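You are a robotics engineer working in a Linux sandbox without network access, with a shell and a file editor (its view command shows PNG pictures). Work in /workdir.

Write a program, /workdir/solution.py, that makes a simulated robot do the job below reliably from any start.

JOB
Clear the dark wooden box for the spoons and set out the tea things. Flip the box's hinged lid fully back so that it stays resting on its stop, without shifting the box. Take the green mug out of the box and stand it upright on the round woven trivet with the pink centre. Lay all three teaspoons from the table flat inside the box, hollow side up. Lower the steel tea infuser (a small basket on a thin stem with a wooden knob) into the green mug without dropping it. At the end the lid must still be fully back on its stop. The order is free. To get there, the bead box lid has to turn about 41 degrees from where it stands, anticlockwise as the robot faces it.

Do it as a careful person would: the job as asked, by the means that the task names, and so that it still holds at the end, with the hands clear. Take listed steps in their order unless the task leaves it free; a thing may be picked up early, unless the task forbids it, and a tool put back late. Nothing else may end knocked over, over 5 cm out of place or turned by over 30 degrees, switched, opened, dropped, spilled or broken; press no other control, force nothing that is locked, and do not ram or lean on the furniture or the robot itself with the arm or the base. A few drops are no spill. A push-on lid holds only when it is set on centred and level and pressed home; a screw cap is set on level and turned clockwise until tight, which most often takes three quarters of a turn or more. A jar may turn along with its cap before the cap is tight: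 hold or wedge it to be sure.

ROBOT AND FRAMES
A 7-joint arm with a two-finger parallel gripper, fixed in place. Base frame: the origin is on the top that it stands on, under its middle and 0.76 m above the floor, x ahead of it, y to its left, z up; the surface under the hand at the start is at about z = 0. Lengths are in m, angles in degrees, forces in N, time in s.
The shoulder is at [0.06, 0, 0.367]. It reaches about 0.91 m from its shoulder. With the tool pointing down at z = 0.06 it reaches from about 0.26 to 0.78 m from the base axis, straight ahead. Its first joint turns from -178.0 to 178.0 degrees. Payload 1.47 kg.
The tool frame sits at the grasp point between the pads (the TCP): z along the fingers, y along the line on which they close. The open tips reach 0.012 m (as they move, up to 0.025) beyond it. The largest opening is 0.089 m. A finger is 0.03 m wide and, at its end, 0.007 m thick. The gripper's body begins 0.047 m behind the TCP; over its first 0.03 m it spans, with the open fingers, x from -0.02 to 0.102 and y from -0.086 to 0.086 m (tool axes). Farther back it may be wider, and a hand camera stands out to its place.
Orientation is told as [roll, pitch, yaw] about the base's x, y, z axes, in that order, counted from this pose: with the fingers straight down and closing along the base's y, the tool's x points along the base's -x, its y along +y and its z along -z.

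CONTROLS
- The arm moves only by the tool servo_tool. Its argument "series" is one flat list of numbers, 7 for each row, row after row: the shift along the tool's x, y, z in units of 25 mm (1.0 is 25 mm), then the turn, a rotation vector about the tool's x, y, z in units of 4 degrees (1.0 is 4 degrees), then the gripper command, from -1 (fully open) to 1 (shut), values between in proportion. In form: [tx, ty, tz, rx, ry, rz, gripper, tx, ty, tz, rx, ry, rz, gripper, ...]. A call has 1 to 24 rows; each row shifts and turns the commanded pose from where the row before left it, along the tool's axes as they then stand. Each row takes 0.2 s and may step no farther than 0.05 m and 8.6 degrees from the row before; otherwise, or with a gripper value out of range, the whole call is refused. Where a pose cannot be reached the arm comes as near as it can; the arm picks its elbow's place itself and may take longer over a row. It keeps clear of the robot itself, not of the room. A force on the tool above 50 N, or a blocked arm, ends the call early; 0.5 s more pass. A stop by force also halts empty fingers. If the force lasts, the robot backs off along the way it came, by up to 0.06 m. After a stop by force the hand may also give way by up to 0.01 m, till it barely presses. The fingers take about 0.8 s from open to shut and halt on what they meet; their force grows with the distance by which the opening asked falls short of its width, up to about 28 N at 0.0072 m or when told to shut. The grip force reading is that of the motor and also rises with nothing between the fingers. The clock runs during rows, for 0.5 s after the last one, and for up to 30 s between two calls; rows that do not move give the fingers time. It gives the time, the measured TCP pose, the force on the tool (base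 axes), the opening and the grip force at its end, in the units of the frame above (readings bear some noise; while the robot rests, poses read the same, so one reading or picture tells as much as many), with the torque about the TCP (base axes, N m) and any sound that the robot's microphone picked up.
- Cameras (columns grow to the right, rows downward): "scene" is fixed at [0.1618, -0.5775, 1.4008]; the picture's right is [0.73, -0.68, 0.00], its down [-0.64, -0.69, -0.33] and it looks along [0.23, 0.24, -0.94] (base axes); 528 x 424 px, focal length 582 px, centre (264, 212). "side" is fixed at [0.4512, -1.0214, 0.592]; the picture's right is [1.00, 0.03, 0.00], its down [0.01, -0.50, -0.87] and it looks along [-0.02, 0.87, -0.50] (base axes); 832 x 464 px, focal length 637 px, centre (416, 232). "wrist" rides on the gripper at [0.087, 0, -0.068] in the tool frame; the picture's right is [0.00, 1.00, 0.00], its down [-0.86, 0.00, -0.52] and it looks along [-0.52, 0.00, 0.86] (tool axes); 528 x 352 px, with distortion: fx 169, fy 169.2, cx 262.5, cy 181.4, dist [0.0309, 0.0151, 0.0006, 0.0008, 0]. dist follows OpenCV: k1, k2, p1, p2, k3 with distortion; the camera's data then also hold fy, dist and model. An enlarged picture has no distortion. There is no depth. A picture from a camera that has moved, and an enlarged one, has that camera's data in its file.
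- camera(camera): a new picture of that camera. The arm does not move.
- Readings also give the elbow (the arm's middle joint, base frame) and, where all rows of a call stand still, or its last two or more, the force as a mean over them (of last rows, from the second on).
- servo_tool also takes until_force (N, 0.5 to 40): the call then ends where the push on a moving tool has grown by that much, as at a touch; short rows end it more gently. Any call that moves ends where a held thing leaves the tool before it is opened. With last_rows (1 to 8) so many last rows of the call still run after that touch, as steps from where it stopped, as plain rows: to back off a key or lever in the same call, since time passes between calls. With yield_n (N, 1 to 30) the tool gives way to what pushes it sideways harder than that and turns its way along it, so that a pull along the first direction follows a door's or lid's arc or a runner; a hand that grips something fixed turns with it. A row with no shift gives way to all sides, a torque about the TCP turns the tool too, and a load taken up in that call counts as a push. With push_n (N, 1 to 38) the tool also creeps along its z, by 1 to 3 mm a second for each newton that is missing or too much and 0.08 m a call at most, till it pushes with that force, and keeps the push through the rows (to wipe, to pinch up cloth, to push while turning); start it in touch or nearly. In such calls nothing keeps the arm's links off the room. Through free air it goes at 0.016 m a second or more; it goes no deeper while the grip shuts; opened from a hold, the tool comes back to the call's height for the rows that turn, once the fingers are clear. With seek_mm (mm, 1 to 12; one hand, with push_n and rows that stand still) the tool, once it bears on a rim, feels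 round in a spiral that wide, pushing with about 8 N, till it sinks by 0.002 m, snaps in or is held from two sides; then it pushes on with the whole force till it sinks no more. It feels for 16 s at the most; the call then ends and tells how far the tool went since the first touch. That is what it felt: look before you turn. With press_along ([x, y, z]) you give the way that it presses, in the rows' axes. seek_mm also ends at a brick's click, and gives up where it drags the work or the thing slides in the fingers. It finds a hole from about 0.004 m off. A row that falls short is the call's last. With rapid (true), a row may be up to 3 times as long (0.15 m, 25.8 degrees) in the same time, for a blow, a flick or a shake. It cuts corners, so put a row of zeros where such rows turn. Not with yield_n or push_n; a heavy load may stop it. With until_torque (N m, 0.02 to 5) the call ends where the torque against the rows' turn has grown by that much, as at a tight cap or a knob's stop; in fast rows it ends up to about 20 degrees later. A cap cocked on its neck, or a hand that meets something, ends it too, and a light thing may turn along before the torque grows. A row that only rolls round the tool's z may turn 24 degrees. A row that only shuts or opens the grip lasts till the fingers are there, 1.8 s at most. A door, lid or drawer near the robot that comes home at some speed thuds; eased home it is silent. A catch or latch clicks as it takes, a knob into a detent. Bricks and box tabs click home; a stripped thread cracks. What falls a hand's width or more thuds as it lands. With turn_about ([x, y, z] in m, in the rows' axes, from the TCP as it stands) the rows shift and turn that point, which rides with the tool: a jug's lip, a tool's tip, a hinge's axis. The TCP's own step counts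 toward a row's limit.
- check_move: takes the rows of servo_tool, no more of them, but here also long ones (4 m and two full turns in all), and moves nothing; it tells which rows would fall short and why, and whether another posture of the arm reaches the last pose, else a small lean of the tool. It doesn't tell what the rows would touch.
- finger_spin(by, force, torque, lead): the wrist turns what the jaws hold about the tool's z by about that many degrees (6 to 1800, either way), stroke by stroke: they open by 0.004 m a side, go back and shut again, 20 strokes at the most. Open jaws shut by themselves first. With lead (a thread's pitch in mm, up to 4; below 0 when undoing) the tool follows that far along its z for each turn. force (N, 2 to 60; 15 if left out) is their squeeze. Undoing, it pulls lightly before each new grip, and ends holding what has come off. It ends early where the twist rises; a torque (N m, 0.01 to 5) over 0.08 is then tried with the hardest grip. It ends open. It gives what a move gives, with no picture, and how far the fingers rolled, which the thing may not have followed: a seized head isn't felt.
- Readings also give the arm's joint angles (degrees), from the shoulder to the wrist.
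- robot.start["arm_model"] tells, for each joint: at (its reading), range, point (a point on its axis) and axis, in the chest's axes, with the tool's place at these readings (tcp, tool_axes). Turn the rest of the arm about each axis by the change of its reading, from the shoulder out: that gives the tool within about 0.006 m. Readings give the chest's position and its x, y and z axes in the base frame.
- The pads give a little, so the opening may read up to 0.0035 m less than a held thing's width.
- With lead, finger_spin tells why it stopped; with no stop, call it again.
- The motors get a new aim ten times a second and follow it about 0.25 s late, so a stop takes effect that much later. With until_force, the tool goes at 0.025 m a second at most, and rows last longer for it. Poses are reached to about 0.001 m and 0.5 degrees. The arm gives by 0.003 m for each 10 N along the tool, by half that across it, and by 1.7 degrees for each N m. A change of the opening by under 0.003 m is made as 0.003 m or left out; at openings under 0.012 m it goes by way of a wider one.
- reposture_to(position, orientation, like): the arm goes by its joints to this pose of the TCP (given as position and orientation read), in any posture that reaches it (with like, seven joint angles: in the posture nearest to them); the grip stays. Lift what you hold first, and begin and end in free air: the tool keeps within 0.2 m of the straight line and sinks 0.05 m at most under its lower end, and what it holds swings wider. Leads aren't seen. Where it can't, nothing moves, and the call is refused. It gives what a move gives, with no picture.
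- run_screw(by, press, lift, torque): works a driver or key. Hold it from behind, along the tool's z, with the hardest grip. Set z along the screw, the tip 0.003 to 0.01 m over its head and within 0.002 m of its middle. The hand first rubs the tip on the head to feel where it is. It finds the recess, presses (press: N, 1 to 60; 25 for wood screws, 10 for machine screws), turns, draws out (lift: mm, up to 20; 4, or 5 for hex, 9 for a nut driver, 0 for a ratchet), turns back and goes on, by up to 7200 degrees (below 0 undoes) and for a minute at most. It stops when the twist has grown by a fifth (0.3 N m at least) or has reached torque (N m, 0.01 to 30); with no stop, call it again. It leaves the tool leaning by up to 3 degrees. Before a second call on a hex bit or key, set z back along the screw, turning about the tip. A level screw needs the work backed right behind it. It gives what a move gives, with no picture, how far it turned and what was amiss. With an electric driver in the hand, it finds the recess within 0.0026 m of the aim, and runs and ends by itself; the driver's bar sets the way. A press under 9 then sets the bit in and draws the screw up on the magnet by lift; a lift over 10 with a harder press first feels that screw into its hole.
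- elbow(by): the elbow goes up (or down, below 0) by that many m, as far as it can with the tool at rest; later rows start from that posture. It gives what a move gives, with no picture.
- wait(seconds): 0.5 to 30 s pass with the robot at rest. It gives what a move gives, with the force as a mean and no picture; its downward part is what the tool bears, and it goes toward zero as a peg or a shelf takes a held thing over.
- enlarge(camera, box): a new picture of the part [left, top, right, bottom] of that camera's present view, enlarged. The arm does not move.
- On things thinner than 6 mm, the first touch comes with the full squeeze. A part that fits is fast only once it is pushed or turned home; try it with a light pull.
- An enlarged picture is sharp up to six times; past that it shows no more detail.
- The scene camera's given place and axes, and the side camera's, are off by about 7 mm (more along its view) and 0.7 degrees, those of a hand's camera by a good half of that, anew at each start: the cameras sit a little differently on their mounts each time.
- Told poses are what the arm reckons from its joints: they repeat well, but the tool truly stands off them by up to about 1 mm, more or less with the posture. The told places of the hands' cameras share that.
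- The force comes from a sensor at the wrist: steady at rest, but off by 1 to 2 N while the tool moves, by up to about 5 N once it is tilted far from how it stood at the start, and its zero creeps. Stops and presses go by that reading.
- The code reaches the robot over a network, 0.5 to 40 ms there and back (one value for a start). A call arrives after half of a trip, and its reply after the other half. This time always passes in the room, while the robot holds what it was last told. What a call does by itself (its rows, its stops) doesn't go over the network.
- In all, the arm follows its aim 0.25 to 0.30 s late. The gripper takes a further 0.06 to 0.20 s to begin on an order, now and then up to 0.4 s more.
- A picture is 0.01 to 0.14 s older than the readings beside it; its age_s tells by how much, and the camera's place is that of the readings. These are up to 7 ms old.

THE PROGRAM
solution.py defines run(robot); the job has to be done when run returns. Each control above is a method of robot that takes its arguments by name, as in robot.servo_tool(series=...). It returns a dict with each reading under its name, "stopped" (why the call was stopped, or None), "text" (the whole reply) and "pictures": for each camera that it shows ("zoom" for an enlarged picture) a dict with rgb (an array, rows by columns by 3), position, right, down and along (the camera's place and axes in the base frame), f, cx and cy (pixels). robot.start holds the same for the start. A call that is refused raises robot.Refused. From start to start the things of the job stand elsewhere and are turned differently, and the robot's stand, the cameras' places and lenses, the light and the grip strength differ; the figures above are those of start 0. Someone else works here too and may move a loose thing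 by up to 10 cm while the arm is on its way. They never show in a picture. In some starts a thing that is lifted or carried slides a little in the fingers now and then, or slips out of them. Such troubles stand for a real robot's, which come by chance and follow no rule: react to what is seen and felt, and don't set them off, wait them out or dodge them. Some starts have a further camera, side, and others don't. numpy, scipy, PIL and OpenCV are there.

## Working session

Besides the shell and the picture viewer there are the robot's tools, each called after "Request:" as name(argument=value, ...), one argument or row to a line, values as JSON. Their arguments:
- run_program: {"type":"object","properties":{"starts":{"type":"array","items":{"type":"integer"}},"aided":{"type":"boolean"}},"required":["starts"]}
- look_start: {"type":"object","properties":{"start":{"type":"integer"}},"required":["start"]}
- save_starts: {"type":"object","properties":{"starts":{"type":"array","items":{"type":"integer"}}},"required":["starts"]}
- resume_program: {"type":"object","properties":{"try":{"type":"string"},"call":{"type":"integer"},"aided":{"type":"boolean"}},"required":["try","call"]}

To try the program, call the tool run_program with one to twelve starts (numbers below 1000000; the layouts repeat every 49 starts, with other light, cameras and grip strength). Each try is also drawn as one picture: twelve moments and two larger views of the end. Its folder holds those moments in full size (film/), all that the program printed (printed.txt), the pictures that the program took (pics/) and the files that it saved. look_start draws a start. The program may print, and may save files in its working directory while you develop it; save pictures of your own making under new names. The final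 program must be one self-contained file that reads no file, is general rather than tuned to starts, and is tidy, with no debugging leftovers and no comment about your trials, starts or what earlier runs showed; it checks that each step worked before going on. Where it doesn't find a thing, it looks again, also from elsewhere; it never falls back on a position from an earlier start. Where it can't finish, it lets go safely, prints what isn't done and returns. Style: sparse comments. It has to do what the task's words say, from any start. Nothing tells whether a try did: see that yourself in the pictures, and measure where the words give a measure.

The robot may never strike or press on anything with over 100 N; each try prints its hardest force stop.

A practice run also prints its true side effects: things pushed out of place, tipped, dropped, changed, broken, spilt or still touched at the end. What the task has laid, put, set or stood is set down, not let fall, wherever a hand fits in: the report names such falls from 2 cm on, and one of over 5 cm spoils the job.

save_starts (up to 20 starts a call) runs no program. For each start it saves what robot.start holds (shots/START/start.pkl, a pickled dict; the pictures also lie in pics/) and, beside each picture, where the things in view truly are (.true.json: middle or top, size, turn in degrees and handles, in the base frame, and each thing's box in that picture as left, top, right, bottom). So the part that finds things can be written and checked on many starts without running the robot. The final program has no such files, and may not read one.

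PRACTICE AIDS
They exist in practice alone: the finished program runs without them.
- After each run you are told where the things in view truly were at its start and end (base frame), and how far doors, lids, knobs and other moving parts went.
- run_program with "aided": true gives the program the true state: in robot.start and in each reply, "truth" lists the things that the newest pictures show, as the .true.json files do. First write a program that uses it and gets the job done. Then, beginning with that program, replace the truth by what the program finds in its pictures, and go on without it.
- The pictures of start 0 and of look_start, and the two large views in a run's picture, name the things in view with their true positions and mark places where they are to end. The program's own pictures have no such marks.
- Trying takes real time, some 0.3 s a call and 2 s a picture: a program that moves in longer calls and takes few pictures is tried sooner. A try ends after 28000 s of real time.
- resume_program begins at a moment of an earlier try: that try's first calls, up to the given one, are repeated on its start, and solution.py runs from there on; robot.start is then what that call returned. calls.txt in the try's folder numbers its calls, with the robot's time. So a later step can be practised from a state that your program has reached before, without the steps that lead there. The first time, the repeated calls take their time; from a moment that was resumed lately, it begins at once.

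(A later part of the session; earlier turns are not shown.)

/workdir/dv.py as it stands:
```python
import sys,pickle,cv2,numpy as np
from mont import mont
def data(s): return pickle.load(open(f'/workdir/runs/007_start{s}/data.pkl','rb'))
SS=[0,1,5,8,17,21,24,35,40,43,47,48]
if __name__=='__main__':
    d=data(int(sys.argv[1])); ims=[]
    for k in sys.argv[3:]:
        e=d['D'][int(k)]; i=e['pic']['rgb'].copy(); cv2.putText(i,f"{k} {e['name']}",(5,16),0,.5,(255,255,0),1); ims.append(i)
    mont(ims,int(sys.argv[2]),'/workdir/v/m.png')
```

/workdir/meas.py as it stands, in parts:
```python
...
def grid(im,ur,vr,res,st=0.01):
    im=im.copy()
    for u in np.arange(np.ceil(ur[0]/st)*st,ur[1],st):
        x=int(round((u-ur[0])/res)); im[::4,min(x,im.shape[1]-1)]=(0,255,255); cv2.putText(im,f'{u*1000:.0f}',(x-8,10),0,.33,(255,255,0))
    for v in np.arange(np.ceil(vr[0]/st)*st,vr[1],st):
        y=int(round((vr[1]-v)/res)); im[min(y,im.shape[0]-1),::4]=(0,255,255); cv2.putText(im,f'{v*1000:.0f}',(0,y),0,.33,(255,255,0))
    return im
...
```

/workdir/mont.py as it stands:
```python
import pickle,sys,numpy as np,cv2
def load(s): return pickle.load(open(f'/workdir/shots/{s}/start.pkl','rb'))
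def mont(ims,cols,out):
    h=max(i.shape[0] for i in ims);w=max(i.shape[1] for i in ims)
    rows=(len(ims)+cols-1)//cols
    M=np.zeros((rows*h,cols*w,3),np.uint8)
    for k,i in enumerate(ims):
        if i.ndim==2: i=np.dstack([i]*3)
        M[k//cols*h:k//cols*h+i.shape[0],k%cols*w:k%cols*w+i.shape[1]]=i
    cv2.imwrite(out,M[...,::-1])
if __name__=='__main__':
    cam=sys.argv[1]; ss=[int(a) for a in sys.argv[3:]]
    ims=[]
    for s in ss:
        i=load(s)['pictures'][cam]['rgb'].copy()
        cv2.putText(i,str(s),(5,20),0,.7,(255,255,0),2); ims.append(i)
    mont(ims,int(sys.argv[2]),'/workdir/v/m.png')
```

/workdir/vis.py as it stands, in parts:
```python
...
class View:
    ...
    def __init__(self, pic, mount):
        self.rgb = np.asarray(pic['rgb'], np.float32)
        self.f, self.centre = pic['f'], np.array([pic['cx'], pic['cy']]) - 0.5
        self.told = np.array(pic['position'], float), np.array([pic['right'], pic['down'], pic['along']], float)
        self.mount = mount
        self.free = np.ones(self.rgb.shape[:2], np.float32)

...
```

View /workdir/v/m.png

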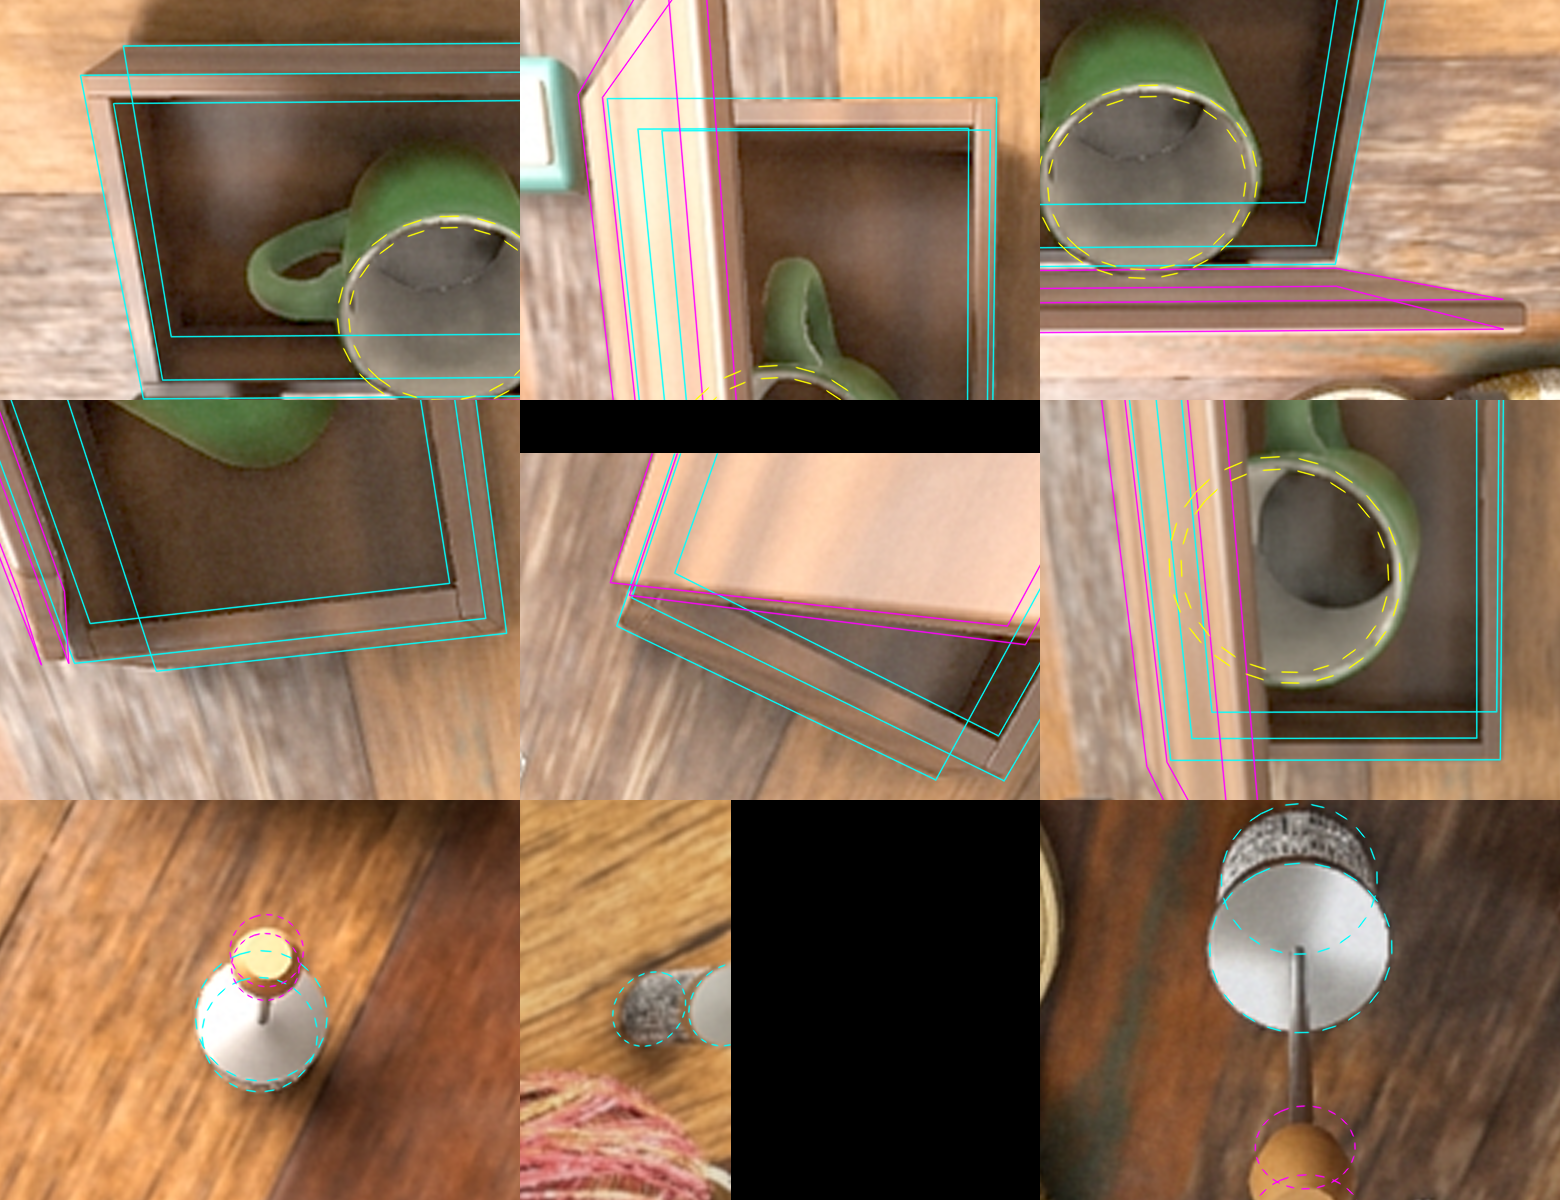

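```bash
cd /workdir && mkdir -p src && cat > src/a_head.py <<'E'
"""Open the box, set the mug on the trivet, lay the spoons in the box, lower the infuser into the mug."""
import itertools
from collections import namedtuple

import cv2
import numpy as np
from scipy.ndimage import maximum_filter
from scipy.optimize import least_squares
from scipy.spatial.transform import Rotation as Rot

# Sizes in m, angles in degrees. The box's x runs along its hinge, which is on its +y side.
BOX_HALF = np.array([0.11, 0.07])
BOX_WALL, BOX_RIM, BOX_FLOOR = 0.008, 0.055, 0.006
HINGE = np.array([0.0, 0.072, BOX_RIM])
LID_LENGTH, LID_THICK, LID_AJAR, LID_STOP = 0.146, 0.008, 59.0, 100.0
MUG_RADIUS, MUG_HEIGHT = 0.039, 0.095
TRIVET_TOP = 0.023
BASKET_RADIUS, BASKET_TOP = 0.02, 0.045
KNOB_RADIUS, KNOB_HEIGHT = 0.0076, 0.131
FULL_GAP = 0.0888
SHOULDER = np.array([0.06, 0.0])
UP = np.array([0.0, 0.0, 1.0])


# ---------------------------------------------------------------- geometry

def wrap(angle):
    return (angle + 180) % 360 - 180


def turn(axis, angle):
    return Rot.from_euler(axis, angle, degrees=True).as_matrix()


def at(place, z):
    return np.array([place[0], place[1], z], float)


def apart(a, b):
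    return float(np.hypot(a[0] - b[0], a[1] - b[1]))


def bearing(place):
    return np.degrees(np.arctan2(place[1] - SHOULDER[1], place[0] - SHOULDER[0]))


def polar(reach, angle, z):
    return at(SHOULDER, z) + turn('z', angle)[:, 0] * reach


def aim(heading, tilt=0.0, roll=0.0):
    """Tool axes: the camera on the heading's side, the fingers leaning ahead by tilt and left by roll."""
    return turn('ZYX', [heading, -tilt, roll]) @ np.diag([1.0, -1.0, -1.0])


def placed(poses, points):
    """Model points (M, 3) put at N poses of x, y and yaw: (N, M, 3)."""
    poses = np.atleast_2d(poses)
    c, s = np.cos(np.radians(poses[:, 2:3])), np.sin(np.radians(poses[:, 2:3]))
    x, y, z = np.asarray(points, float).T
    return np.stack([poses[:, :1] + c * x - s * y, poses[:, 1:2] + s * x + c * y, z + 0 * c], -1)


def local(pose, point):
    return turn('z', -pose[2]) @ (np.asarray(point, float) - at(pose, 0))


def arc(a, b, z, start=0, end=360, count=25, x=0.0):
    t = np.radians(np.linspace(start, end, count))
    return np.stack([x + a * np.cos(t), b * np.sin(t), z + 0 * t], -1)


def pieces(line):
    return np.stack([line[:-1], line[1:]], 1)


def straight(a, b, step=0.012):
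    a, b = np.array(a, float), np.array(b, float)
    return pieces(np.linspace(a, b, int(np.linalg.norm(b - a) / step) + 2))


class Solid(namedtuple('Solid', 'centre axes half round', defaults=[False])):
    """A block, or a cylinder about its z."""

    def moved(self, pose):
        return self._replace(centre=placed(pose, [self.centre])[0, 0], axes=turn('z', pose[2]) @ self.axes)

    def distance(self, points):
        q = (points - self.centre) @ self.axes
        if self.round:
            q = np.stack([np.hypot(q[..., 0], q[..., 1]), 0 * q[..., 1], q[..., 2]], -1)
        d = np.abs(q) - self.half
        return np.linalg.norm(np.maximum(d, 0), axis=-1) + np.minimum(d.max(-1), 0)

    def hides(self, points, eye):
        a, b = (points - self.centre) @ self.axes, (eye - points) @ self.axes + 1e-12
        half = self.half * ([0.9, 0.9, 1] if self.round else 1) - 0.0007
        t = np.sort([(-half - a) / b, (half - a) / b], axis=0)
        return np.maximum(t[0].max(-1), 0) < np.minimum(t[1].min(-1), 1)

    def corners(self):
        return self.centre + (np.array(list(itertools.product((-1, 1), repeat=3))) * self.half) @ self.axes.T

    def edges(self):
        c = self.corners()
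        return np.concatenate([straight(c[i], c[i | bit]) for i in range(8) for bit in (1, 2, 4) if not i & bit])


def block(low, high):
    low, high = np.array(low, float), np.array(high, float)
    return Solid((low + high) / 2, np.eye(3), np.abs(high - low) / 2)


def cylinder(place, radius, low, high):
    return Solid(at(place, (low + high) / 2), np.eye(3), np.array([radius, radius, (high - low) / 2]), True)


def lid_axes(angle):
    """In the box's frame: along the hinge, from the free edge to the hinge, and out of the lid's top."""
    return turn('x', -angle)


def lid_solid(angle):
    half = np.array([BOX_HALF[0], LID_LENGTH / 2, LID_THICK / 2])
    return Solid(HINGE + lid_axes(angle) @ (half * [0, -1, 1]), lid_axes(angle), half)


def wall_solids():
    x, y = BOX_HALF
    return [block([-x, s * y, 0], [x, s * (y - BOX_WALL), BOX_RIM]) for s in (1, -1)] + \
           [block([s * x, -y, 0], [s * (x - BOX_WALL), y, BOX_RIM]) for s in (1, -1)]


def mug_solids(pose, foot):
    handle = block([0.03, -0.008, foot + 0.02], [0.078, 0.008, foot + 0.088])
    return [cylinder(pose, MUG_RADIUS, foot, foot + MUG_HEIGHT), handle.moved(pose)]


def infuser_solids(place, foot=0.0):
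    return [cylinder(place, BASKET_RADIUS, foot, foot + BASKET_TOP), cylinder(place, 0.01, foot, foot + 0.14)]


def spoon_solids(pose, z=0.0):
    bowls = [cylinder((x, 0), r, z, z + 0.01) for x, r in ((0.036, 0.0125), (0.047, 0.0145), (0.059, 0.011))]
    return [s.moved(pose) for s in bowls + [block([-0.07, -0.004, z], [0.024, 0.004, z + 0.014])]]


def tip_length(gap):
    """How far the fingertips reach beyond the TCP."""
    return np.interp(gap, [0.0, 0.04, 0.065, FULL_GAP], [0.025, 0.025, 0.021, 0.012])


def finger_solids(gap):
    tip, g = tip_length(gap), gap / 2
    shapes = [(0.015, g + 0.007, tip, tip - 0.006), (0.016, g + 0.0115, tip - 0.006, tip - 0.012),
              (0.016, g + 0.014, tip - 0.012, tip - 0.042)]
    return [block([-x, s * g, near], [x, s * y, far]) for x, y, near, far in shapes for s in (1, -1)]

E
cat > src/b_vision.py <<'E'

# ---------------------------------------------------------------- pictures

def blur(image, sigma):
    return cv2.GaussianBlur(image, (0, 0), sigma)


def sample(image, pixels):
    flat = pixels.reshape(-1, pixels.shape[-2], 2).astype(np.float32)
    rows = [cv2.remap(image, flat[i:i + 30000], None, cv2.INTER_LINEAR) for i in range(0, len(flat), 30000)]
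    return np.concatenate(rows).reshape(pixels.shape[:-1] + image.shape[2:])


def plane(centre, half, step, z):
    t = np.arange(-round(half / step), round(half / step) + 1) * step
    x, y = np.meshgrid(centre[0] + t, centre[1] + t)
    return np.dstack([x, y, np.full_like(x, z)])


class View:
    """An undistorted picture, its camera, and the colour and edge maps that the finders use."""

    def __init__(self, picture, mount, in_the_way=()):
        self.rgb = np.asarray(picture['rgb'], np.float32)
        self.f, self.centre = picture['f'], np.array([picture['cx'], picture['cy']]) - 0.5
        self.told = np.array(picture['position'], float), np.array([picture[k] for k in ('right', 'down', 'along')], float)
        self.correct(mount)
        self.free = np.ones(self.rgb.shape[:2], np.float32)
        for corners in in_the_way:
            hull = cv2.convexHull(np.clip(self.pixels(corners), -3000, 3000).astype(np.int32))
            cv2.fillConvexPoly(self.free, hull, 0)
        self.free = cv2.erode(self.free, np.ones((7, 7)), borderValue=0)

        log = np.log(blur(self.rgb, 0.7) + 12)
        r, g, b = np.moveaxis(log, 2, 0)
        self.light = log.mean(2)
        self.red = np.clip(r - g, 0.0, 0.45)
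        self.green = np.clip((np.minimum(g - r, g - b - 0.08) - 0.04) / 0.12, 0, 1) * self.free
        self.pink = np.clip(np.minimum(r - g - 0.35, b - g + 0.08) / 0.15, 0, 1) * self.free
        gx, gy = (3 * d - 2 * d.mean(2, keepdims=True) for d in (cv2.Sobel(log, -1, 1, 0) / 8, cv2.Sobel(log, -1, 0, 1) / 8))
        energy = (gx * gx + gy * gy).mean(2) + 1e-8
        scale = energy + np.sqrt(energy * (blur(energy, 6) + 0.012 ** 2))
        # Edge directions as doubled angles, so that light-to-dark and dark-to-light count alike.
        self.edges = np.dstack([(gx * gx - gy * gy).mean(2), (2 * gx * gy).mean(2)]) * (self.free / scale)[..., None]

    def correct(self, mount):
        """Shift and turn the told camera by mount, in its own axes."""
        eye, axes = self.told
        self.eye, self.axes = eye + mount[:3] @ axes, Rot.from_rotvec(mount[3:]).as_matrix() @ axes

    def pixels(self, points):
        q = (points - self.eye) @ self.axes.T
        return np.where(q[..., 2:] > 0.01, self.centre + self.f * q[..., :2] / np.maximum(q[..., 2:], 0.01), -99.0)

    def on_plane(self, pixels, z):
        rays = np.insert((pixels - self.centre) / self.f, 2, 1.0, axis=-1) @ self.axes
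        return self.eye + rays * (z - self.eye[2]) / rays[..., 2:]

    def read(self, image, points):
        return sample(image, self.pixels(points))

    def sees(self, points, solids=()):
        """Which points lie in the picture, not too slantwise and not behind anything."""
        ray = self.eye - points
        seen = (self.read(self.free, points) > 0.99) & (ray[..., 2] > 0.55 * np.linalg.norm(ray, axis=-1))
        for solid in solids:
            seen &= ~solid.hides(points, self.eye)
        return seen

    def edge_fit(self, poses, model, edges=None):
        """How well an edge runs along each of the model's pieces (M, 2, 3) at each pose: (N, M), -1 to 1."""
        a, b = self.pixels(placed(poses, model[:, 0])), self.pixels(placed(poses, model[:, 1]))
        e = sample(self.edges if edges is None else edges, (a + b) / 2)
        dx, dy = np.moveaxis(b - a, -1, 0)
        return (e[..., 0] * (dy * dy - dx * dx) - 2 * e[..., 1] * dx * dy) / (dx * dx + dy * dy + 1e-9)


def search(score, start, span, count):
    """The best pose on a grid about start, and its score."""
    axes = [a + np.linspace(-s, s, n if s else 1) for a, s, n in zip(start, span, count)]
    poses = np.stack(np.meshgrid(*axes), -1).reshape(-1, len(axes))
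    scores = score(poses)
    return poses[np.argmax(scores)], float(scores.max())


def polish(score, pose, span, rounds=3):
    for k in range(rounds):
        pose, best = search(score, pose, np.array(span) / 2.2 ** k, [5] * len(span))
    return pose, best


def peaks(heat, grid, floor, most, size=11):
    tops = np.argwhere((heat == maximum_filter(heat, size)) & (heat > floor))
    return [grid[i, j] for i, j in sorted(tops, key=lambda t: -heat[tuple(t)])[:most]]


def mosaic(views, name, grid):
    """One of the views' maps, laid on a grid of points and averaged over the views that see them."""
    seen = [v.sees(grid) for v in views]
    total = sum(v.read(getattr(v, name), grid) * s for v, s in zip(views, seen))
    return (total / np.maximum(sum(seen), 1)).astype(np.float32)


def distinct(found, gap):
    kept = []
    for pose, score in sorted(found, key=lambda f: -f[1]):
        if all(apart(pose, other) > gap for other, _ in kept):
            kept.append((pose, score))
    return kept


def table_grain(view, grid):
    """The fine pattern of the table as this view shows it, and where it shows wood at all."""
    rgb = view.read(view.rgb, grid)
    r, g, b = np.moveaxis(blur(rgb, 2), 2, 0)
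    light = np.log(rgb.mean(2) + 10)
    grain = blur(light, 0.8) - blur(light, 5)
    return grain / np.sqrt(blur(grain * grain, 6) + 0.02 ** 2), view.sees(grid) & (r > 1.1 * g) & (g > 0.98 * b) & (r < 2.2 * g)


def calibrate(views, grid):
    """The correction of the hand camera's mount that makes the views agree about the table's grain."""
    step = grid[0, 1, 0] - grid[0, 0, 0]
    flat = []
    for view in views:
        grain, wood = table_grain(view, grid)
        flat.append((view, np.clip(128 + 50 * grain, 0, 255).astype(np.uint8), cv2.erode(wood.astype(np.uint8), np.ones((15, 15)))))
    matches = []
    for (u, image_u, wood_u), (v, image_v, wood_v) in itertools.combinations(flat, 2):
        p = cv2.goodFeaturesToTrack(image_u, 80, 0.05, 12, mask=wood_u & wood_v, blockSize=9)
        if p is None:
            continue
        q, found, miss = cv2.calcOpticalFlowPyrLK(image_u, image_v, p, None, winSize=(21, 21), maxLevel=2)
        keep = ((found > 0) & (miss < 18) & (np.linalg.norm(q - p, axis=2) * step < 0.025)).ravel()
        if keep.sum() >= 4:
            p, q = (grid[0, 0] + np.insert(c[keep, 0] * step, 2, 0.0, axis=1) for c in (p, q))
            matches.append((u, u.pixels(p), v, v.pixels(q)))

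    def misfit(mount):
        for view in views:
            view.correct(mount)
        gaps = [(u.on_plane(p, 0) - v.on_plane(q, 0))[:, :2].ravel() for u, p, v, q in matches]
        return np.concatenate(gaps + [mount * np.repeat([0.1, 0.05], 3)])

    mount = np.zeros(6)
    for scale in (0.003, 0.001, 0.0005):
        mount = least_squares(misfit, mount, loss='cauchy', f_scale=scale, x_scale=0.003).x
    misfit(mount)
    return mount


def bare_table(views, grid):
    """Where two views show the same wood grain at the table's height: nothing lies there."""
    flat = [table_grain(view, grid) for view in views]
    votes = np.zeros(grid.shape[:2], np.float32)
    for (a, wood_a), (b, wood_b) in itertools.combinations(flat, 2):
        if (wood_a & wood_b).any():
            votes += wood_a & wood_b & (blur(a * b, 5) > 0.6 * np.sqrt(blur(a * a, 5) * blur(b * b, 5)))
    return cv2.morphologyEx((votes > 0).astype(np.uint8), cv2.MORPH_CLOSE, np.ones((3, 3)))


# ---------------------------------------------------------------- finding things

def visible(view, pose, model, solids):
    return model[view.sees(placed(pose, model.mean(1))[0], solids)]


def model_score(views, pose, model, solids, soften=0):
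    """A function that scores poses near pose by those edges of the model that can be seen."""
    parts = [(v, visible(v, pose, model, solids), blur(v.edges, soften) if soften else v.edges) for v in views]
    parts = [part for part in parts if len(part[1])]
    count = max(sum(len(m) for _, m, _ in parts), len(model) / 4)
    return lambda poses: sum((v.edge_fit(poses, m, e).sum(1) for v, m, e in parts), np.zeros(len(poses))) / count


def box_edges():
    x, y = BOX_HALF - BOX_WALL
    inner = [[x, y, BOX_RIM], [x, -y, BOX_RIM], [-x, -y, BOX_RIM], [-x, y, BOX_RIM]]
    outer = block([*-BOX_HALF, 0], [*BOX_HALF, BOX_RIM]).edges()
    return np.concatenate([outer] + [straight(inner[i - 1], inner[i]) for i in range(4)])


def box_score(views, pose, lid, others=(), soften=0):
    solids = [s.moved(pose) for s in wall_solids() + [lid_solid(lid), block([*-BOX_HALF, 0], [*BOX_HALF, BOX_FLOOR])]]
    return model_score(views, pose, np.concatenate([box_edges(), lid_solid(lid).edges()]), solids + list(others), soften)


def fit_lid(views, pose, angles):
    def score(angle):
        solids = [s.moved(pose) for s in wall_solids() + [lid_solid(angle)]]
        return model_score(views, pose, lid_solid(angle).edges(), solids)(pose[None])[0]
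    return max(angles, key=score)


def fit_box(views, pose, lid, others=(), span=(0.008, 0.008, 3)):
    count = [int(s / unit) + 3 for s, unit in zip(span, (0.002, 0.002, 1))]
    pose, _ = search(box_score(views, pose, lid, others, 2), pose, span, count)
    return polish(box_score(views, pose, lid, others), pose, (0.003, 0.003, 1.5))


def find_box(views, near, lid, span=(0.06, 0.03)):
    """The box whose middle is within span, in its own axes, of near; turned any way."""
    views = sorted(views, key=lambda v: apart(v.eye, near) + (not v.sees(at(near, 0.05)[None])[0]))[:4]
    shifts = np.mgrid[-span[0]:span[0]:0.007, -span[1]:span[1]:0.007, 0:1].reshape(3, -1).T
    found = []
    for yaw in range(0, 360, 4):
        start = np.array([near[0], near[1], yaw])
        poses = start + shifts @ turn('z', yaw).T
        scores = box_score(views, start, lid, soften=3)(poses)
        found.append((poses[scores.argmax()], scores.max()))
    return max((fit_box(views, pose, lid) for pose, _ in sorted(found, key=lambda f: -f[1])[:5]), key=lambda f: f[1])


def green_spots(views, grid):
    return peaks(blur(mosaic(views, 'green', grid), 0.02 / (grid[0, 1, 0] - grid[0, 0, 0])), grid, 0.04, 4, 21)


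def find_mug(views, near, span, foot, solids):
    """The upright green mug's place and the way its handle points."""
    top = foot + MUG_HEIGHT
    rim = np.concatenate([pieces(arc(r, r, top, count=33)) for r in (MUG_RADIUS, MUG_RADIUS - 0.004)])
    start = at(near, 0)
    pose, _ = search(model_score(views, start, rim, solids, 1.5), start, (span, span, 0), [int(span / 0.0015) + 1] * 3)
    pose, score = polish(model_score(views, pose, rim, solids), pose, (0.003, 0.003, 0))
    loop = np.array([[0.055, 0, 0.083], [0.066, 0, 0.078], [0.072, 0, 0.066], [0.072, 0, 0.054]]) + foot * UP
    body = solids + mug_solids(pose, foot)[:1]

    def handle(poses):
        points = placed(poses, loop)
        seen = [v.sees(points, solids) & (body[-1].distance(v.on_plane(v.pixels(points), foot + 0.02)) > 0.003) for v in views]
        green = sum((v.read(v.green, points) * s).sum(1) for v, s in zip(views, seen)) / (sum(s.sum(1) for s in seen) + 1)
        return np.convolve(np.r_[green[-2:], green, green[:2]], np.ones(5) / 5, 'valid')
    pose, green = search(handle, pose, (0, 0, 178), (1, 1, 90))
    return pose, score, green


def find_trivet(views, grid):
    """Places with a pink ring about a pale nub and a broad pale weave round it, the best first."""
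    step = grid[0, 1, 0] - grid[0, 0, 0]
    found = []
    for spot in peaks(blur(mosaic(views, 'pink', grid), 0.012 / step), grid, 0.08, 6):
        near = [v for v in views if v.sees(placed(at(spot, 0), arc(0.04, 0.04, TRIVET_TOP))[0]).all()]

        def score(poses):
            def ring(name, r):
                points = placed(poses, arc(r, r, TRIVET_TOP + 0.004))
                return np.mean([v.read(getattr(v, name), points) for v in near], 0)
            pink = (ring('pink', 0.013) + ring('pink', 0.019)) / 2
            weave = ring('red', 0.06).mean(1) + ring('pink', 0.045).mean(1)
            return pink.mean(1) - pink.std(1) - ring('pink', 0.003).mean(1) - np.maximum(weave - 0.2, 0)
        if near:
            found.append(polish(score, at(spot, 0), (0.01, 0.01, 0)))
    return distinct(found, 0.05)


def grey_spots(view, grid, most=12):
    """Small patches that are less red than the wood about them."""
    red, seen = view.read(view.red, grid), view.sees(grid).astype(np.float32)
    around, within = (blur(red * seen, s) / (blur(seen, s) + 1e-6) for s in (12, 4))
    return peaks((around - within) * (blur(seen, 4) > 0.8), grid, 0.015, most)


def spoon_outline(grow, z):
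    """Four quarters of the bowl and two sides of the arched handle, grown outward."""
    bowl = [arc(0.023 + grow, 0.0145 + grow, z + 0.008, side * a, side * (a + 75), 5, 0.047) for side in (1, -1) for a in (0, 75)]
    x = np.linspace(-0.066, 0.018, 11)
    width = np.maximum(np.interp(x, [-0.066, 0.018], [0.0047, 0.0022]) + grow, 0)
    height = z + np.interp(x, [-0.066, -0.01, 0.018], [0.003, 0.012, 0.013])
    return bowl + [np.stack([x, side * width, height], -1) for side in (1, -1)]


def spoon_score(view, z, soften=0):
    edges = blur(view.edges, soften) if soften else view.edges
    outline, inside, outside = (spoon_outline(grow, z) for grow in (0.0, -0.005, 0.005))
    hollow = np.concatenate([arc(0.016 * k, 0.01 * k, z + 0.005, count=9, x=0.047) for k in (0.4, 0.7, 1)])

    def score(poses):
        parts = []
        for line, a, b in zip(outline, inside, outside):
            greyer = view.read(view.red, placed(poses, b)) - view.read(view.red, placed(poses, a))
            parts.append(view.edge_fit(poses, pieces(line), edges).mean(1) + np.clip(greyer / 0.15, -1, 1).mean(1) / 2)
        glitter = np.minimum(view.read(view.light, placed(poses, hollow)).std(1) / 0.18, 1)
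        return (np.average(parts, 0, [1, 1, 1, 1, 2, 2]) + np.min(parts, 0)) / 2 * glitter
    return score


def find_spoons(view, near, span, z=0.0):
    """Spoons that lie wholly in this view at height z, as poses with the bowl along +x."""
    def from_bowl(poses):
        return np.column_stack([placed(poses, [[-0.047, 0, 0]])[:, 0, :2], poses[:, 2]])
    rough, fine = spoon_score(view, z, 1.5), spoon_score(view, z)
    found = []
    for spot in grey_spots(view, plane(near, span + 0.07, 0.002, z + 0.008)):
        pose, _ = search(lambda p: rough(from_bowl(p)), at(spot, 0), (0.006, 0.006, 178), (5, 5, 90))
        pose, score = polish(fine, from_bowl(pose[None])[0], (0.003, 0.003, 3))
        if view.sees(placed(pose, np.concatenate(spoon_outline(0, z)))[0]).mean() > 0.85:
            found.append((pose, score))
    return distinct(found, 0.012)


def infuser_score(view, place, foot=0.0, soften=0):
    """Scores an upright infuser by its lid's rim and even grey, its stem and its knob."""
    edges = blur(view.edges, soften) if soften else view.edges
    ray = at(place, 0) - view.eye * [1, 1, 0]
    side = np.cross(UP, ray) / np.linalg.norm(ray)
    rim = pieces(arc(BASKET_RADIUS, BASKET_RADIUS, foot + BASKET_TOP))
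    stem = [straight(s * side + (foot + 0.05) * UP, s * side + (foot + 0.12) * UP) for s in (0.0016, -0.0016)]
    knob = pieces(arc(KNOB_RADIUS, KNOB_RADIUS, foot + KNOB_HEIGHT, count=13))
    disc, around = (arc(r, r, foot + BASKET_TOP) for r in (0.015, 0.026))

    def score(poses):
        round_fit = view.edge_fit(poses, rim, edges).reshape(len(poses), 4, -1).mean(2)
        top_fit = view.edge_fit(poses, np.concatenate(stem + [knob]), edges).mean(1)
        red_in, red_out = (np.median(view.read(view.red, placed(poses, ring)), 1) for ring in (disc, around))
        return (round_fit.mean(1) + round_fit.min(1)) / 2 + top_fit / 2 + np.clip(red_out - 2 * red_in, -0.15, 0.15) * 2
    return score


def find_infusers(view, near, span):
    found = []
    for spot in grey_spots(view, plane(near, span + 0.03, 0.002, BASKET_TOP)):
        pose, _ = search(infuser_score(view, spot, soften=1.5), at(spot, 0), (0.015, 0.015, 0), (11, 11, 1))
        found.append(polish(infuser_score(view, pose), pose, (0.003, 0.003, 0)))
    return distinct(found, 0.02)

E
cat > mk.sh <<'E'
cd /workdir && cat src/a_head.py src/b_vision.py > lib.py
E
sh mk.sh; cat > t6.py <<'E'
from lib import *
from dv import data,SS
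import pickle,time,sys
from multiprocessing import Pool
cv2.setNumThreads(1)
def views(d,m):
    out=[]
    for e in d['D']:
        v=View(e['pic'],m,[e['p']+s.corners()@e['R'].T for s in finger_solids(FULL_GAP)]); v.name=e['name']; out.append(v)
    return out
def job(s):
    d=data(s); V=views(d,np.zeros(6)); S=[v for v in V if v.name in('near','far','cal')]
    t0=time.time(); o=f'{s} '
    m=calibrate(S,plane((.45,-.1),.6,.0015,0))
    for v in V: v.correct(m)
    T=lambda n:[t for t in d['T'] if t['name']==n]
    tb=np.array([*d['O'][:2],d['yaw']])
    res=[find_box(S,g,LID_AJAR) for g in green_spots(S,plane((.45,-.1),.6,.004,.06))]
    pose,sc=max(res,key=lambda f:f[1])
    err=lambda p:f'{local(tb,at(p,0))[0]*1000:.1f},{local(tb,at(p,0))[1]*1000:.1f},{wrap(p[2]-tb[2]):.1f}'
    o+=f'box {err(pose)} {[round(r[1],2) for r in res]} t{time.time()-t0:.0f} '
    B=[v for v in V if v.name[:3]=='box']
    for vs in (B,B[:1],B[1:]):
        p,sc=fit_box(vs,pose,LID_AJAR); o+=f'| {err(p)} {sc:.2f} lid {fit_lid(vs,p,np.arange(50,104,.5))} '
    sol=[q.moved(p) for q in wall_solids()+[lid_solid(LID_AJAR)]]
    for vs in (B,B[:1]):
        mp,ms,mg=find_mug(vs,p,.06,BOX_FLOOR,sol); o+=f'| mug {err(mp)} {ms:.2f} {mg:.2f} '
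    tr=T('round weaving')[0]['centre']
    r=find_trivet(S,plane((.45,-.1),.6,.004,TRIVET_TOP)); o+=f'\n   triv {np.round(turn("z",-tb[2])@(r[0][0]-at(tr,0))*1000)[:2]} {[round(x[1],2) for x in r]}'
    r=find_trivet([v for v in V if v.name=='triv'],plane(tr,.15,.003,TRIVET_TOP)); o+=f' {np.round(turn("z",-tb[2])@(r[0][0]-at(tr,0))*1000)[:2]} {[round(x[1],2) for x in r]}'
    inf=T('filled tea infuser')[0]['centre']; tru=[];fal=[]
    for v in V:
        for p,sc in find_infusers(v,v.on_plane(np.array([264.,150]),0),.4):
            if apart(p,inf)<.01: tru.append(f'{v.name}:{sc:.2f}/{apart(p,inf)*1000:.0f}')
            else: fal.append((round(sc,2),v.name))
    o+=f'\n   inf {" ".join(tru)} F {sorted(fal)[-3:]}'
    tru=[[],[],[]];fal=[]
    for v in V:
        for p,sc in find_spoons(v,v.on_plane(np.array([264.,150]),0),.38):
            k=[i for i,t in enumerate(T('teaspoon')) if apart(p,t['centre'])<.012 and abs(wrap(p[2]-t['yaw']))<12]
            if k: tru[k[0]].append(round(sc,2)) if v in S else 0
            else: fal.append((round(sc,2),v.name))
    o+=f'\n   sp {tru} F {sorted(fal)[-2:]} t{time.time()-t0:.0f}'
    return o,m
if __name__=='__main__':
    M={}
    for s,(o,m) in zip(SS,Pool(2).imap(job,SS)): print(o); M[s]=m
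    pickle.dump(M,open('mounts.pkl','wb'))
E
OMP_NUM_THREADS=1 python t6.py
```

```text
0 box -1.0,-1.8,-0.0 [0.12, 0.42] t4 | -0.5,-0.8,-0.0 0.46 lid 58.0 | -0.2,-0.6,-0.0 0.49 lid 58.5 | -1.2,-1.1,-0.3 0.41 lid 58.0 | mug -21.4,2.6,-1.0 0.39 0.46 | mug -20.4,3.6,-1.0 0.40 0.51 
   triv [-2. -9.] [0.78, -0.24] [-1. -9.] [0.74]
   inf far:0.99/2 far:0.95/1 inf1:0.74/1 inf2:1.07/1 F [(0.55, 'far'), (0.59, 'far'), (0.62, 'far')]
   sp [[0.92, 0.91, 0.9, 0.81], [0.93, 0.95, 0.97], [0.83, 0.93, 0.9, 0.86, 0.89, 0.85]] F [(0.48, 'near'), (0.48, 'triv')] t14
1 box -0.2,-0.6,-0.2 [0.42, 0.11, 0.12] t5 | 0.6,0.3,0.2 0.45 lid 58.0 | 0.9,0.6,0.0 0.48 lid 58.5 | 0.2,-0.2,0.0 0.42 lid 58.0 | mug -20.0,4.3,-2.0 0.40 0.60 | mug -19.6,4.6,2.0 0.39 0.55 
   triv [ 0. -9.] [0.8] [-0. -8.] [0.77]
   inf far:1.02/1 far:1.00/1 inf1:1.09/0 inf2:0.91/1 F [(0.58, 'far'), (0.59, 'box1'), (0.62, 'far')]
   sp [[0.83, 0.97, 1.04, 0.92, 0.81, 0.95, 0.82], [0.99, 0.95, 0.93, 0.85, 0.91, 0.86], [1.01, 0.92, 0.94, 0.57, 0.94, 0.72]] F [(0.49, 'box2'), (0.5, 'far')] t14
5 box -0.7,-1.1,-0.1 [0.43, 0.1] t4 | -1.0,-0.3,-0.1 0.44 lid 58.0 | -1.0,-0.3,-0.1 0.47 lid 58.5 | -0.7,-0.1,-0.0 0.41 lid 58.0 | mug -20.9,4.1,-2.0 0.41 0.62 | mug -20.7,4.1,-2.0 0.41 0.55 
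   triv [-0. -9.] [0.75] [-2. -8.] [0.75]
   inf far:1.03/1 far:0.92/1 inf1:1.06/1 inf2:0.81/1 F [(0.58, 'inf1'), (0.59, 'inf2'), (0.62, 'far')]
   sp [[0.98, 0.94, 0.97, 0.81, 1.03, 1.0], [0.89, 0.9, 0.95, 0.84, 0.54, 0.99], [0.57, 0.66, 0.7, 0.57]] F [(0.5, 'near'), (0.55, 'box1')] t13
8 box 0.2,-1.6,-0.2 [0.13, 0.44, 0.41] t5 | -0.2,-0.8,-0.0 0.46 lid 58.0 | 0.3,-0.7,-0.0 0.49 lid 58.5 | -0.3,-1.1,-0.3 0.43 lid 58.0 | mug -20.8,2.9,-1.0 0.41 0.64 | mug -20.4,3.1,-1.0 0.41 0.59 
   triv [-1. -8.] [0.77, -0.17] [ 1. -9.] [0.73]
   inf far:0.96/0 far:0.99/1 inf1:0.99/0 inf2:0.89/1 F [(0.57, 'sp1'), (0.6, 'far'), (0.62, 'far')]
   sp [[0.9, 0.95, 0.98, 0.98, 0.92, 1.04], [1.02, 0.94, 0.85], [0.51, 1.01, 1.07, 1.02, 1.03]] F [(0.47, 'box2'), (0.48, 'near')] t15
17 box 0.6,-1.4,-0.2 [0.12, 0.42] t4 | 0.1,0.3,-0.0 0.40 lid 58.0 | 0.5,0.2,0.0 0.41 lid 58.5 | 0.1,0.8,-0.0 0.40 lid 57.5 | mug -20.1,3.9,-1.0 0.42 0.67 | mug -20.1,3.9,-1.0 0.44 0.63 
   triv [ 1. -8.] [0.8, -0.2] [-1. -8.] [0.78]
   inf far:1.03/1 far:0.79/1 far:0.98/1 cal:0.95/1 cal:0.60/1 box1:0.90/1 box2:0.56/1 inf1:0.93/1 inf2:1.03/1 triv:0.98/1 F [(0.58, 'cal'), (0.6, 'far'), (0.6, 'far')]
   sp [[0.99, 1.03, 0.98, 1.01, 1.01], [0.96, 0.52, 0.97], [0.88, 0.91, 0.96, 0.9, 0.91, 0.91]] F [(0.55, 'inf2'), (0.57, 'inf1')] t14
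21 box 0.6,-0.8,-0.0 [0.4, 0.15, 0.14] t5 | 1.3,-0.5,-0.2 0.44 lid 58.0 | 1.3,-0.4,-0.3 0.45 lid 58.5 | 0.6,-1.3,-0.1 0.43 lid 58.0 | mug -19.2,2.9,-2.0 0.41 0.65 | mug -19.2,3.2,-2.0 0.41 0.58 
   triv [ 2. -9.] [0.76, -0.11] [ 1. -8.] [0.76]
   inf far:0.99/2 far:0.95/2 inf1:0.75/2 inf2:0.90/2 F [(0.59, 'far'), (0.6, 'box1'), (0.6, 'far')]
   sp [[0.84, 0.85, 0.86, 0.55, 0.96, 0.76], [0.98, 1.0, 0.98, 0.94, 0.99], [0.73, 0.75]] F [(0.47, 'sp1'), (0.47, 'triv')] t15
24 box 0.0,0.2,-0.5 [0.12, 0.42] t4 | -0.2,0.4,-0.0 0.43 lid 58.0 | 0.3,0.9,-0.1 0.44 lid 58.5 | 0.1,-0.3,-0.4 0.43 lid 58.0 | mug -20.3,4.3,-5.0 0.42 0.56 | mug -19.9,4.8,-1.0 0.40 0.50 
   triv [ 0. -8.] [0.71, -0.31] [-1. -7.] [0.72]
   inf far:0.96/0 far:0.84/2 far:0.86/1 inf1:1.09/1 inf2:0.84/1 F [(0.58, 'far'), (0.59, 'far'), (0.63, 'far')]
   sp [[0.91], [0.96, 0.96, 0.7], [0.93, 0.9, 0.81, 0.8, 0.95, 0.86]] F [(0.51, 'far'), (0.53, 'near')] t13
35 box 1.0,0.5,-0.2 [0.42, 0.11] t4 | 1.0,0.1,0.0 0.46 lid 58.5 | 1.0,0.2,0.0 0.48 lid 58.5 | 1.0,-0.7,-0.3 0.44 lid 58.5 | mug -20.0,4.1,-2.0 0.39 0.68 | mug -20.7,4.2,-2.0 0.40 0.68 
   triv [ 2. -7.] [0.82, -0.05, -0.1] [-0. -8.] [0.8]
   inf far:0.94/2 inf1:0.95/2 inf2:0.61/1 F [(0.57, 'near'), (0.6, 'near'), (0.62, 'far')]
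   sp [[0.94, 0.94, 0.92, 0.78, 0.99, 1.02], [0.95, 0.84, 0.8, 0.84], [0.95, 0.97, 0.84, 0.94, 0.78]] F [(0.48, 'sp2'), (0.62, 'near')] t14
40 box 0.1,0.3,0.1 [0.42, 0.12, 0.12] t5 | 0.8,0.3,0.0 0.45 lid 59.0 | 0.5,0.7,-0.1 0.48 lid 58.5 | 0.9,0.2,0.0 0.42 lid 57.5 | mug -19.8,4.3,-2.0 0.38 0.46 | mug -19.8,5.0,2.0 0.41 0.49 
   triv [ 2. -5.] [0.65] [-0. -7.] [0.72]
   inf far:0.91/1 far:0.92/1 cal:0.89/1 cal:0.51/1 box2:0.97/1 inf1:0.89/1 inf2:1.02/1 F [(0.56, 'far'), (0.58, 'far'), (0.6, 'far')]
   sp [[0.77, 0.73, 0.71, 0.65, 0.75, 0.73], [0.9, 0.93, 0.93, 0.89, 0.51], [0.89, 0.88, 0.78, 0.7, 0.87, 0.8]] F [(0.51, 'far'), (0.53, 'triv')] t15
43 box -0.5,-1.5,-0.4 [0.45, 0.14, 0.13] t5 | 0.2,-1.2,-0.1 0.42 lid 58.0 | 0.5,-1.2,-0.2 0.42 lid 58.5 | -0.2,-1.2,0.2 0.41 lid 57.5 | mug -20.0,2.6,-2.0 0.42 0.66 | mug -19.7,2.6,-2.0 0.44 0.61 
   triv [ 2. -9.] [0.75, -0.16] [-1. -8.] [0.74]
   inf near:0.96/2 near:0.66/2 near:0.94/1 far:0.76/2 cal:0.93/2 cal:1.01/1 box1:0.65/2 box2:0.43/1 inf1:0.83/2 inf2:0.95/2 triv:0.94/1 F [(0.59, 'far'), (0.61, 'far'), (0.64, 'box1')]
   sp [[1.0, 0.92, 0.96], [0.99, 1.0, 0.98, 0.98, 0.67, 0.87], [0.88, 0.9, 0.78, 0.72, 0.95, 0.92]] F [(0.55, 'inf2'), (0.6, 'box1')] t15
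47 box 2.0,1.5,-0.1 [0.15, 0.4] t4 | 2.4,1.9,0.2 0.45 lid 59.0 | 2.7,2.3,0.3 0.47 lid 58.5 | 2.4,0.6,-0.4 0.44 lid 58.5 | mug -18.6,5.5,-2.0 0.40 0.65 | mug -18.6,6.3,2.0 0.42 0.60 
   triv [ 2. -5.] [0.75, -0.14] [ 2. -8.] [0.81]
   inf far:1.02/3 far:1.07/2 far:0.91/2 cal:0.89/4 cal:1.01/5 box1:0.85/5 box2:1.03/3 inf1:0.90/1 inf2:1.02/2 F [(0.53, 'sp1'), (0.56, 'box1'), (0.61, 'far')]
   sp [[0.87, 0.75, 0.67, 0.82, 0.79, 0.8, 0.58], [0.94, 0.92, 0.98, 0.98, 0.99, 0.99], [1.03, 0.99, 0.79, 0.91, 0.87, 0.85]] F [(0.48, 'sp1'), (0.64, 'near')] t14
48 box 0.8,-0.1,-0.1 [0.43, 0.13] t4 | 0.8,0.2,0.1 0.43 lid 58.0 | 0.8,0.3,0.1 0.45 lid 58.5 | 0.4,-0.1,0.1 0.41 lid 57.5 | mug -19.5,3.6,-2.0 0.41 0.56 | mug -19.5,4.0,-2.0 0.44 0.54 
   triv [ 1. -5.] [0.55] [ 1. -7.] [0.61]
   inf far:0.85/1 far:0.92/1 inf1:0.92/1 inf2:0.78/2 F [(0.58, 'sp1'), (0.59, 'far'), (0.61, 'far')]
   sp [[0.87, 0.99, 1.01, 0.91, 0.74, 0.89], [0.88, 0.88, 0.81, 0.89, 0.82, 0.98], [0.79, 0.93, 0.8, 0.73, 0.54]] F [(0.49, 'near'), (0.5, 'sp2')] t14
```

```bash
cd /workdir && cat > t7.py <<'E'
from lib import *
from t6 import *
from mont import mont
M=pickle.load(open('mounts.pkl','rb'));ims=[]
for s in (0,21,40,47,43,35):
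    d=data(s);V=[v for v in views(d,M[s]) if v.name in('near','far','cal','box1','box2')]
    g=plane((.45,-.1),.55,.002,0);t=time.time();b=bare_table(V,g);print(time.time()-t)
    seen=[v.sees(g)*1.0/np.linalg.norm(g-v.eye,axis=2)**8 for v in V];im=sum(v.read(v.rgb,g)*w[...,None] for v,w in zip(V,seen))/(sum(seen)[...,None]+1e-9)
    im[b==0]=im[b==0]*.5+[0,0,127]; ims.append(im.astype(np.uint8)[::-1])
mont(ims,3,'v/m.png')
E
python t7.py
```

```text
1.0795438289642334
1.0165057182312012
1.024688959121704
1.0223674774169922
1.0214157104492188
1.0219717025756836
```

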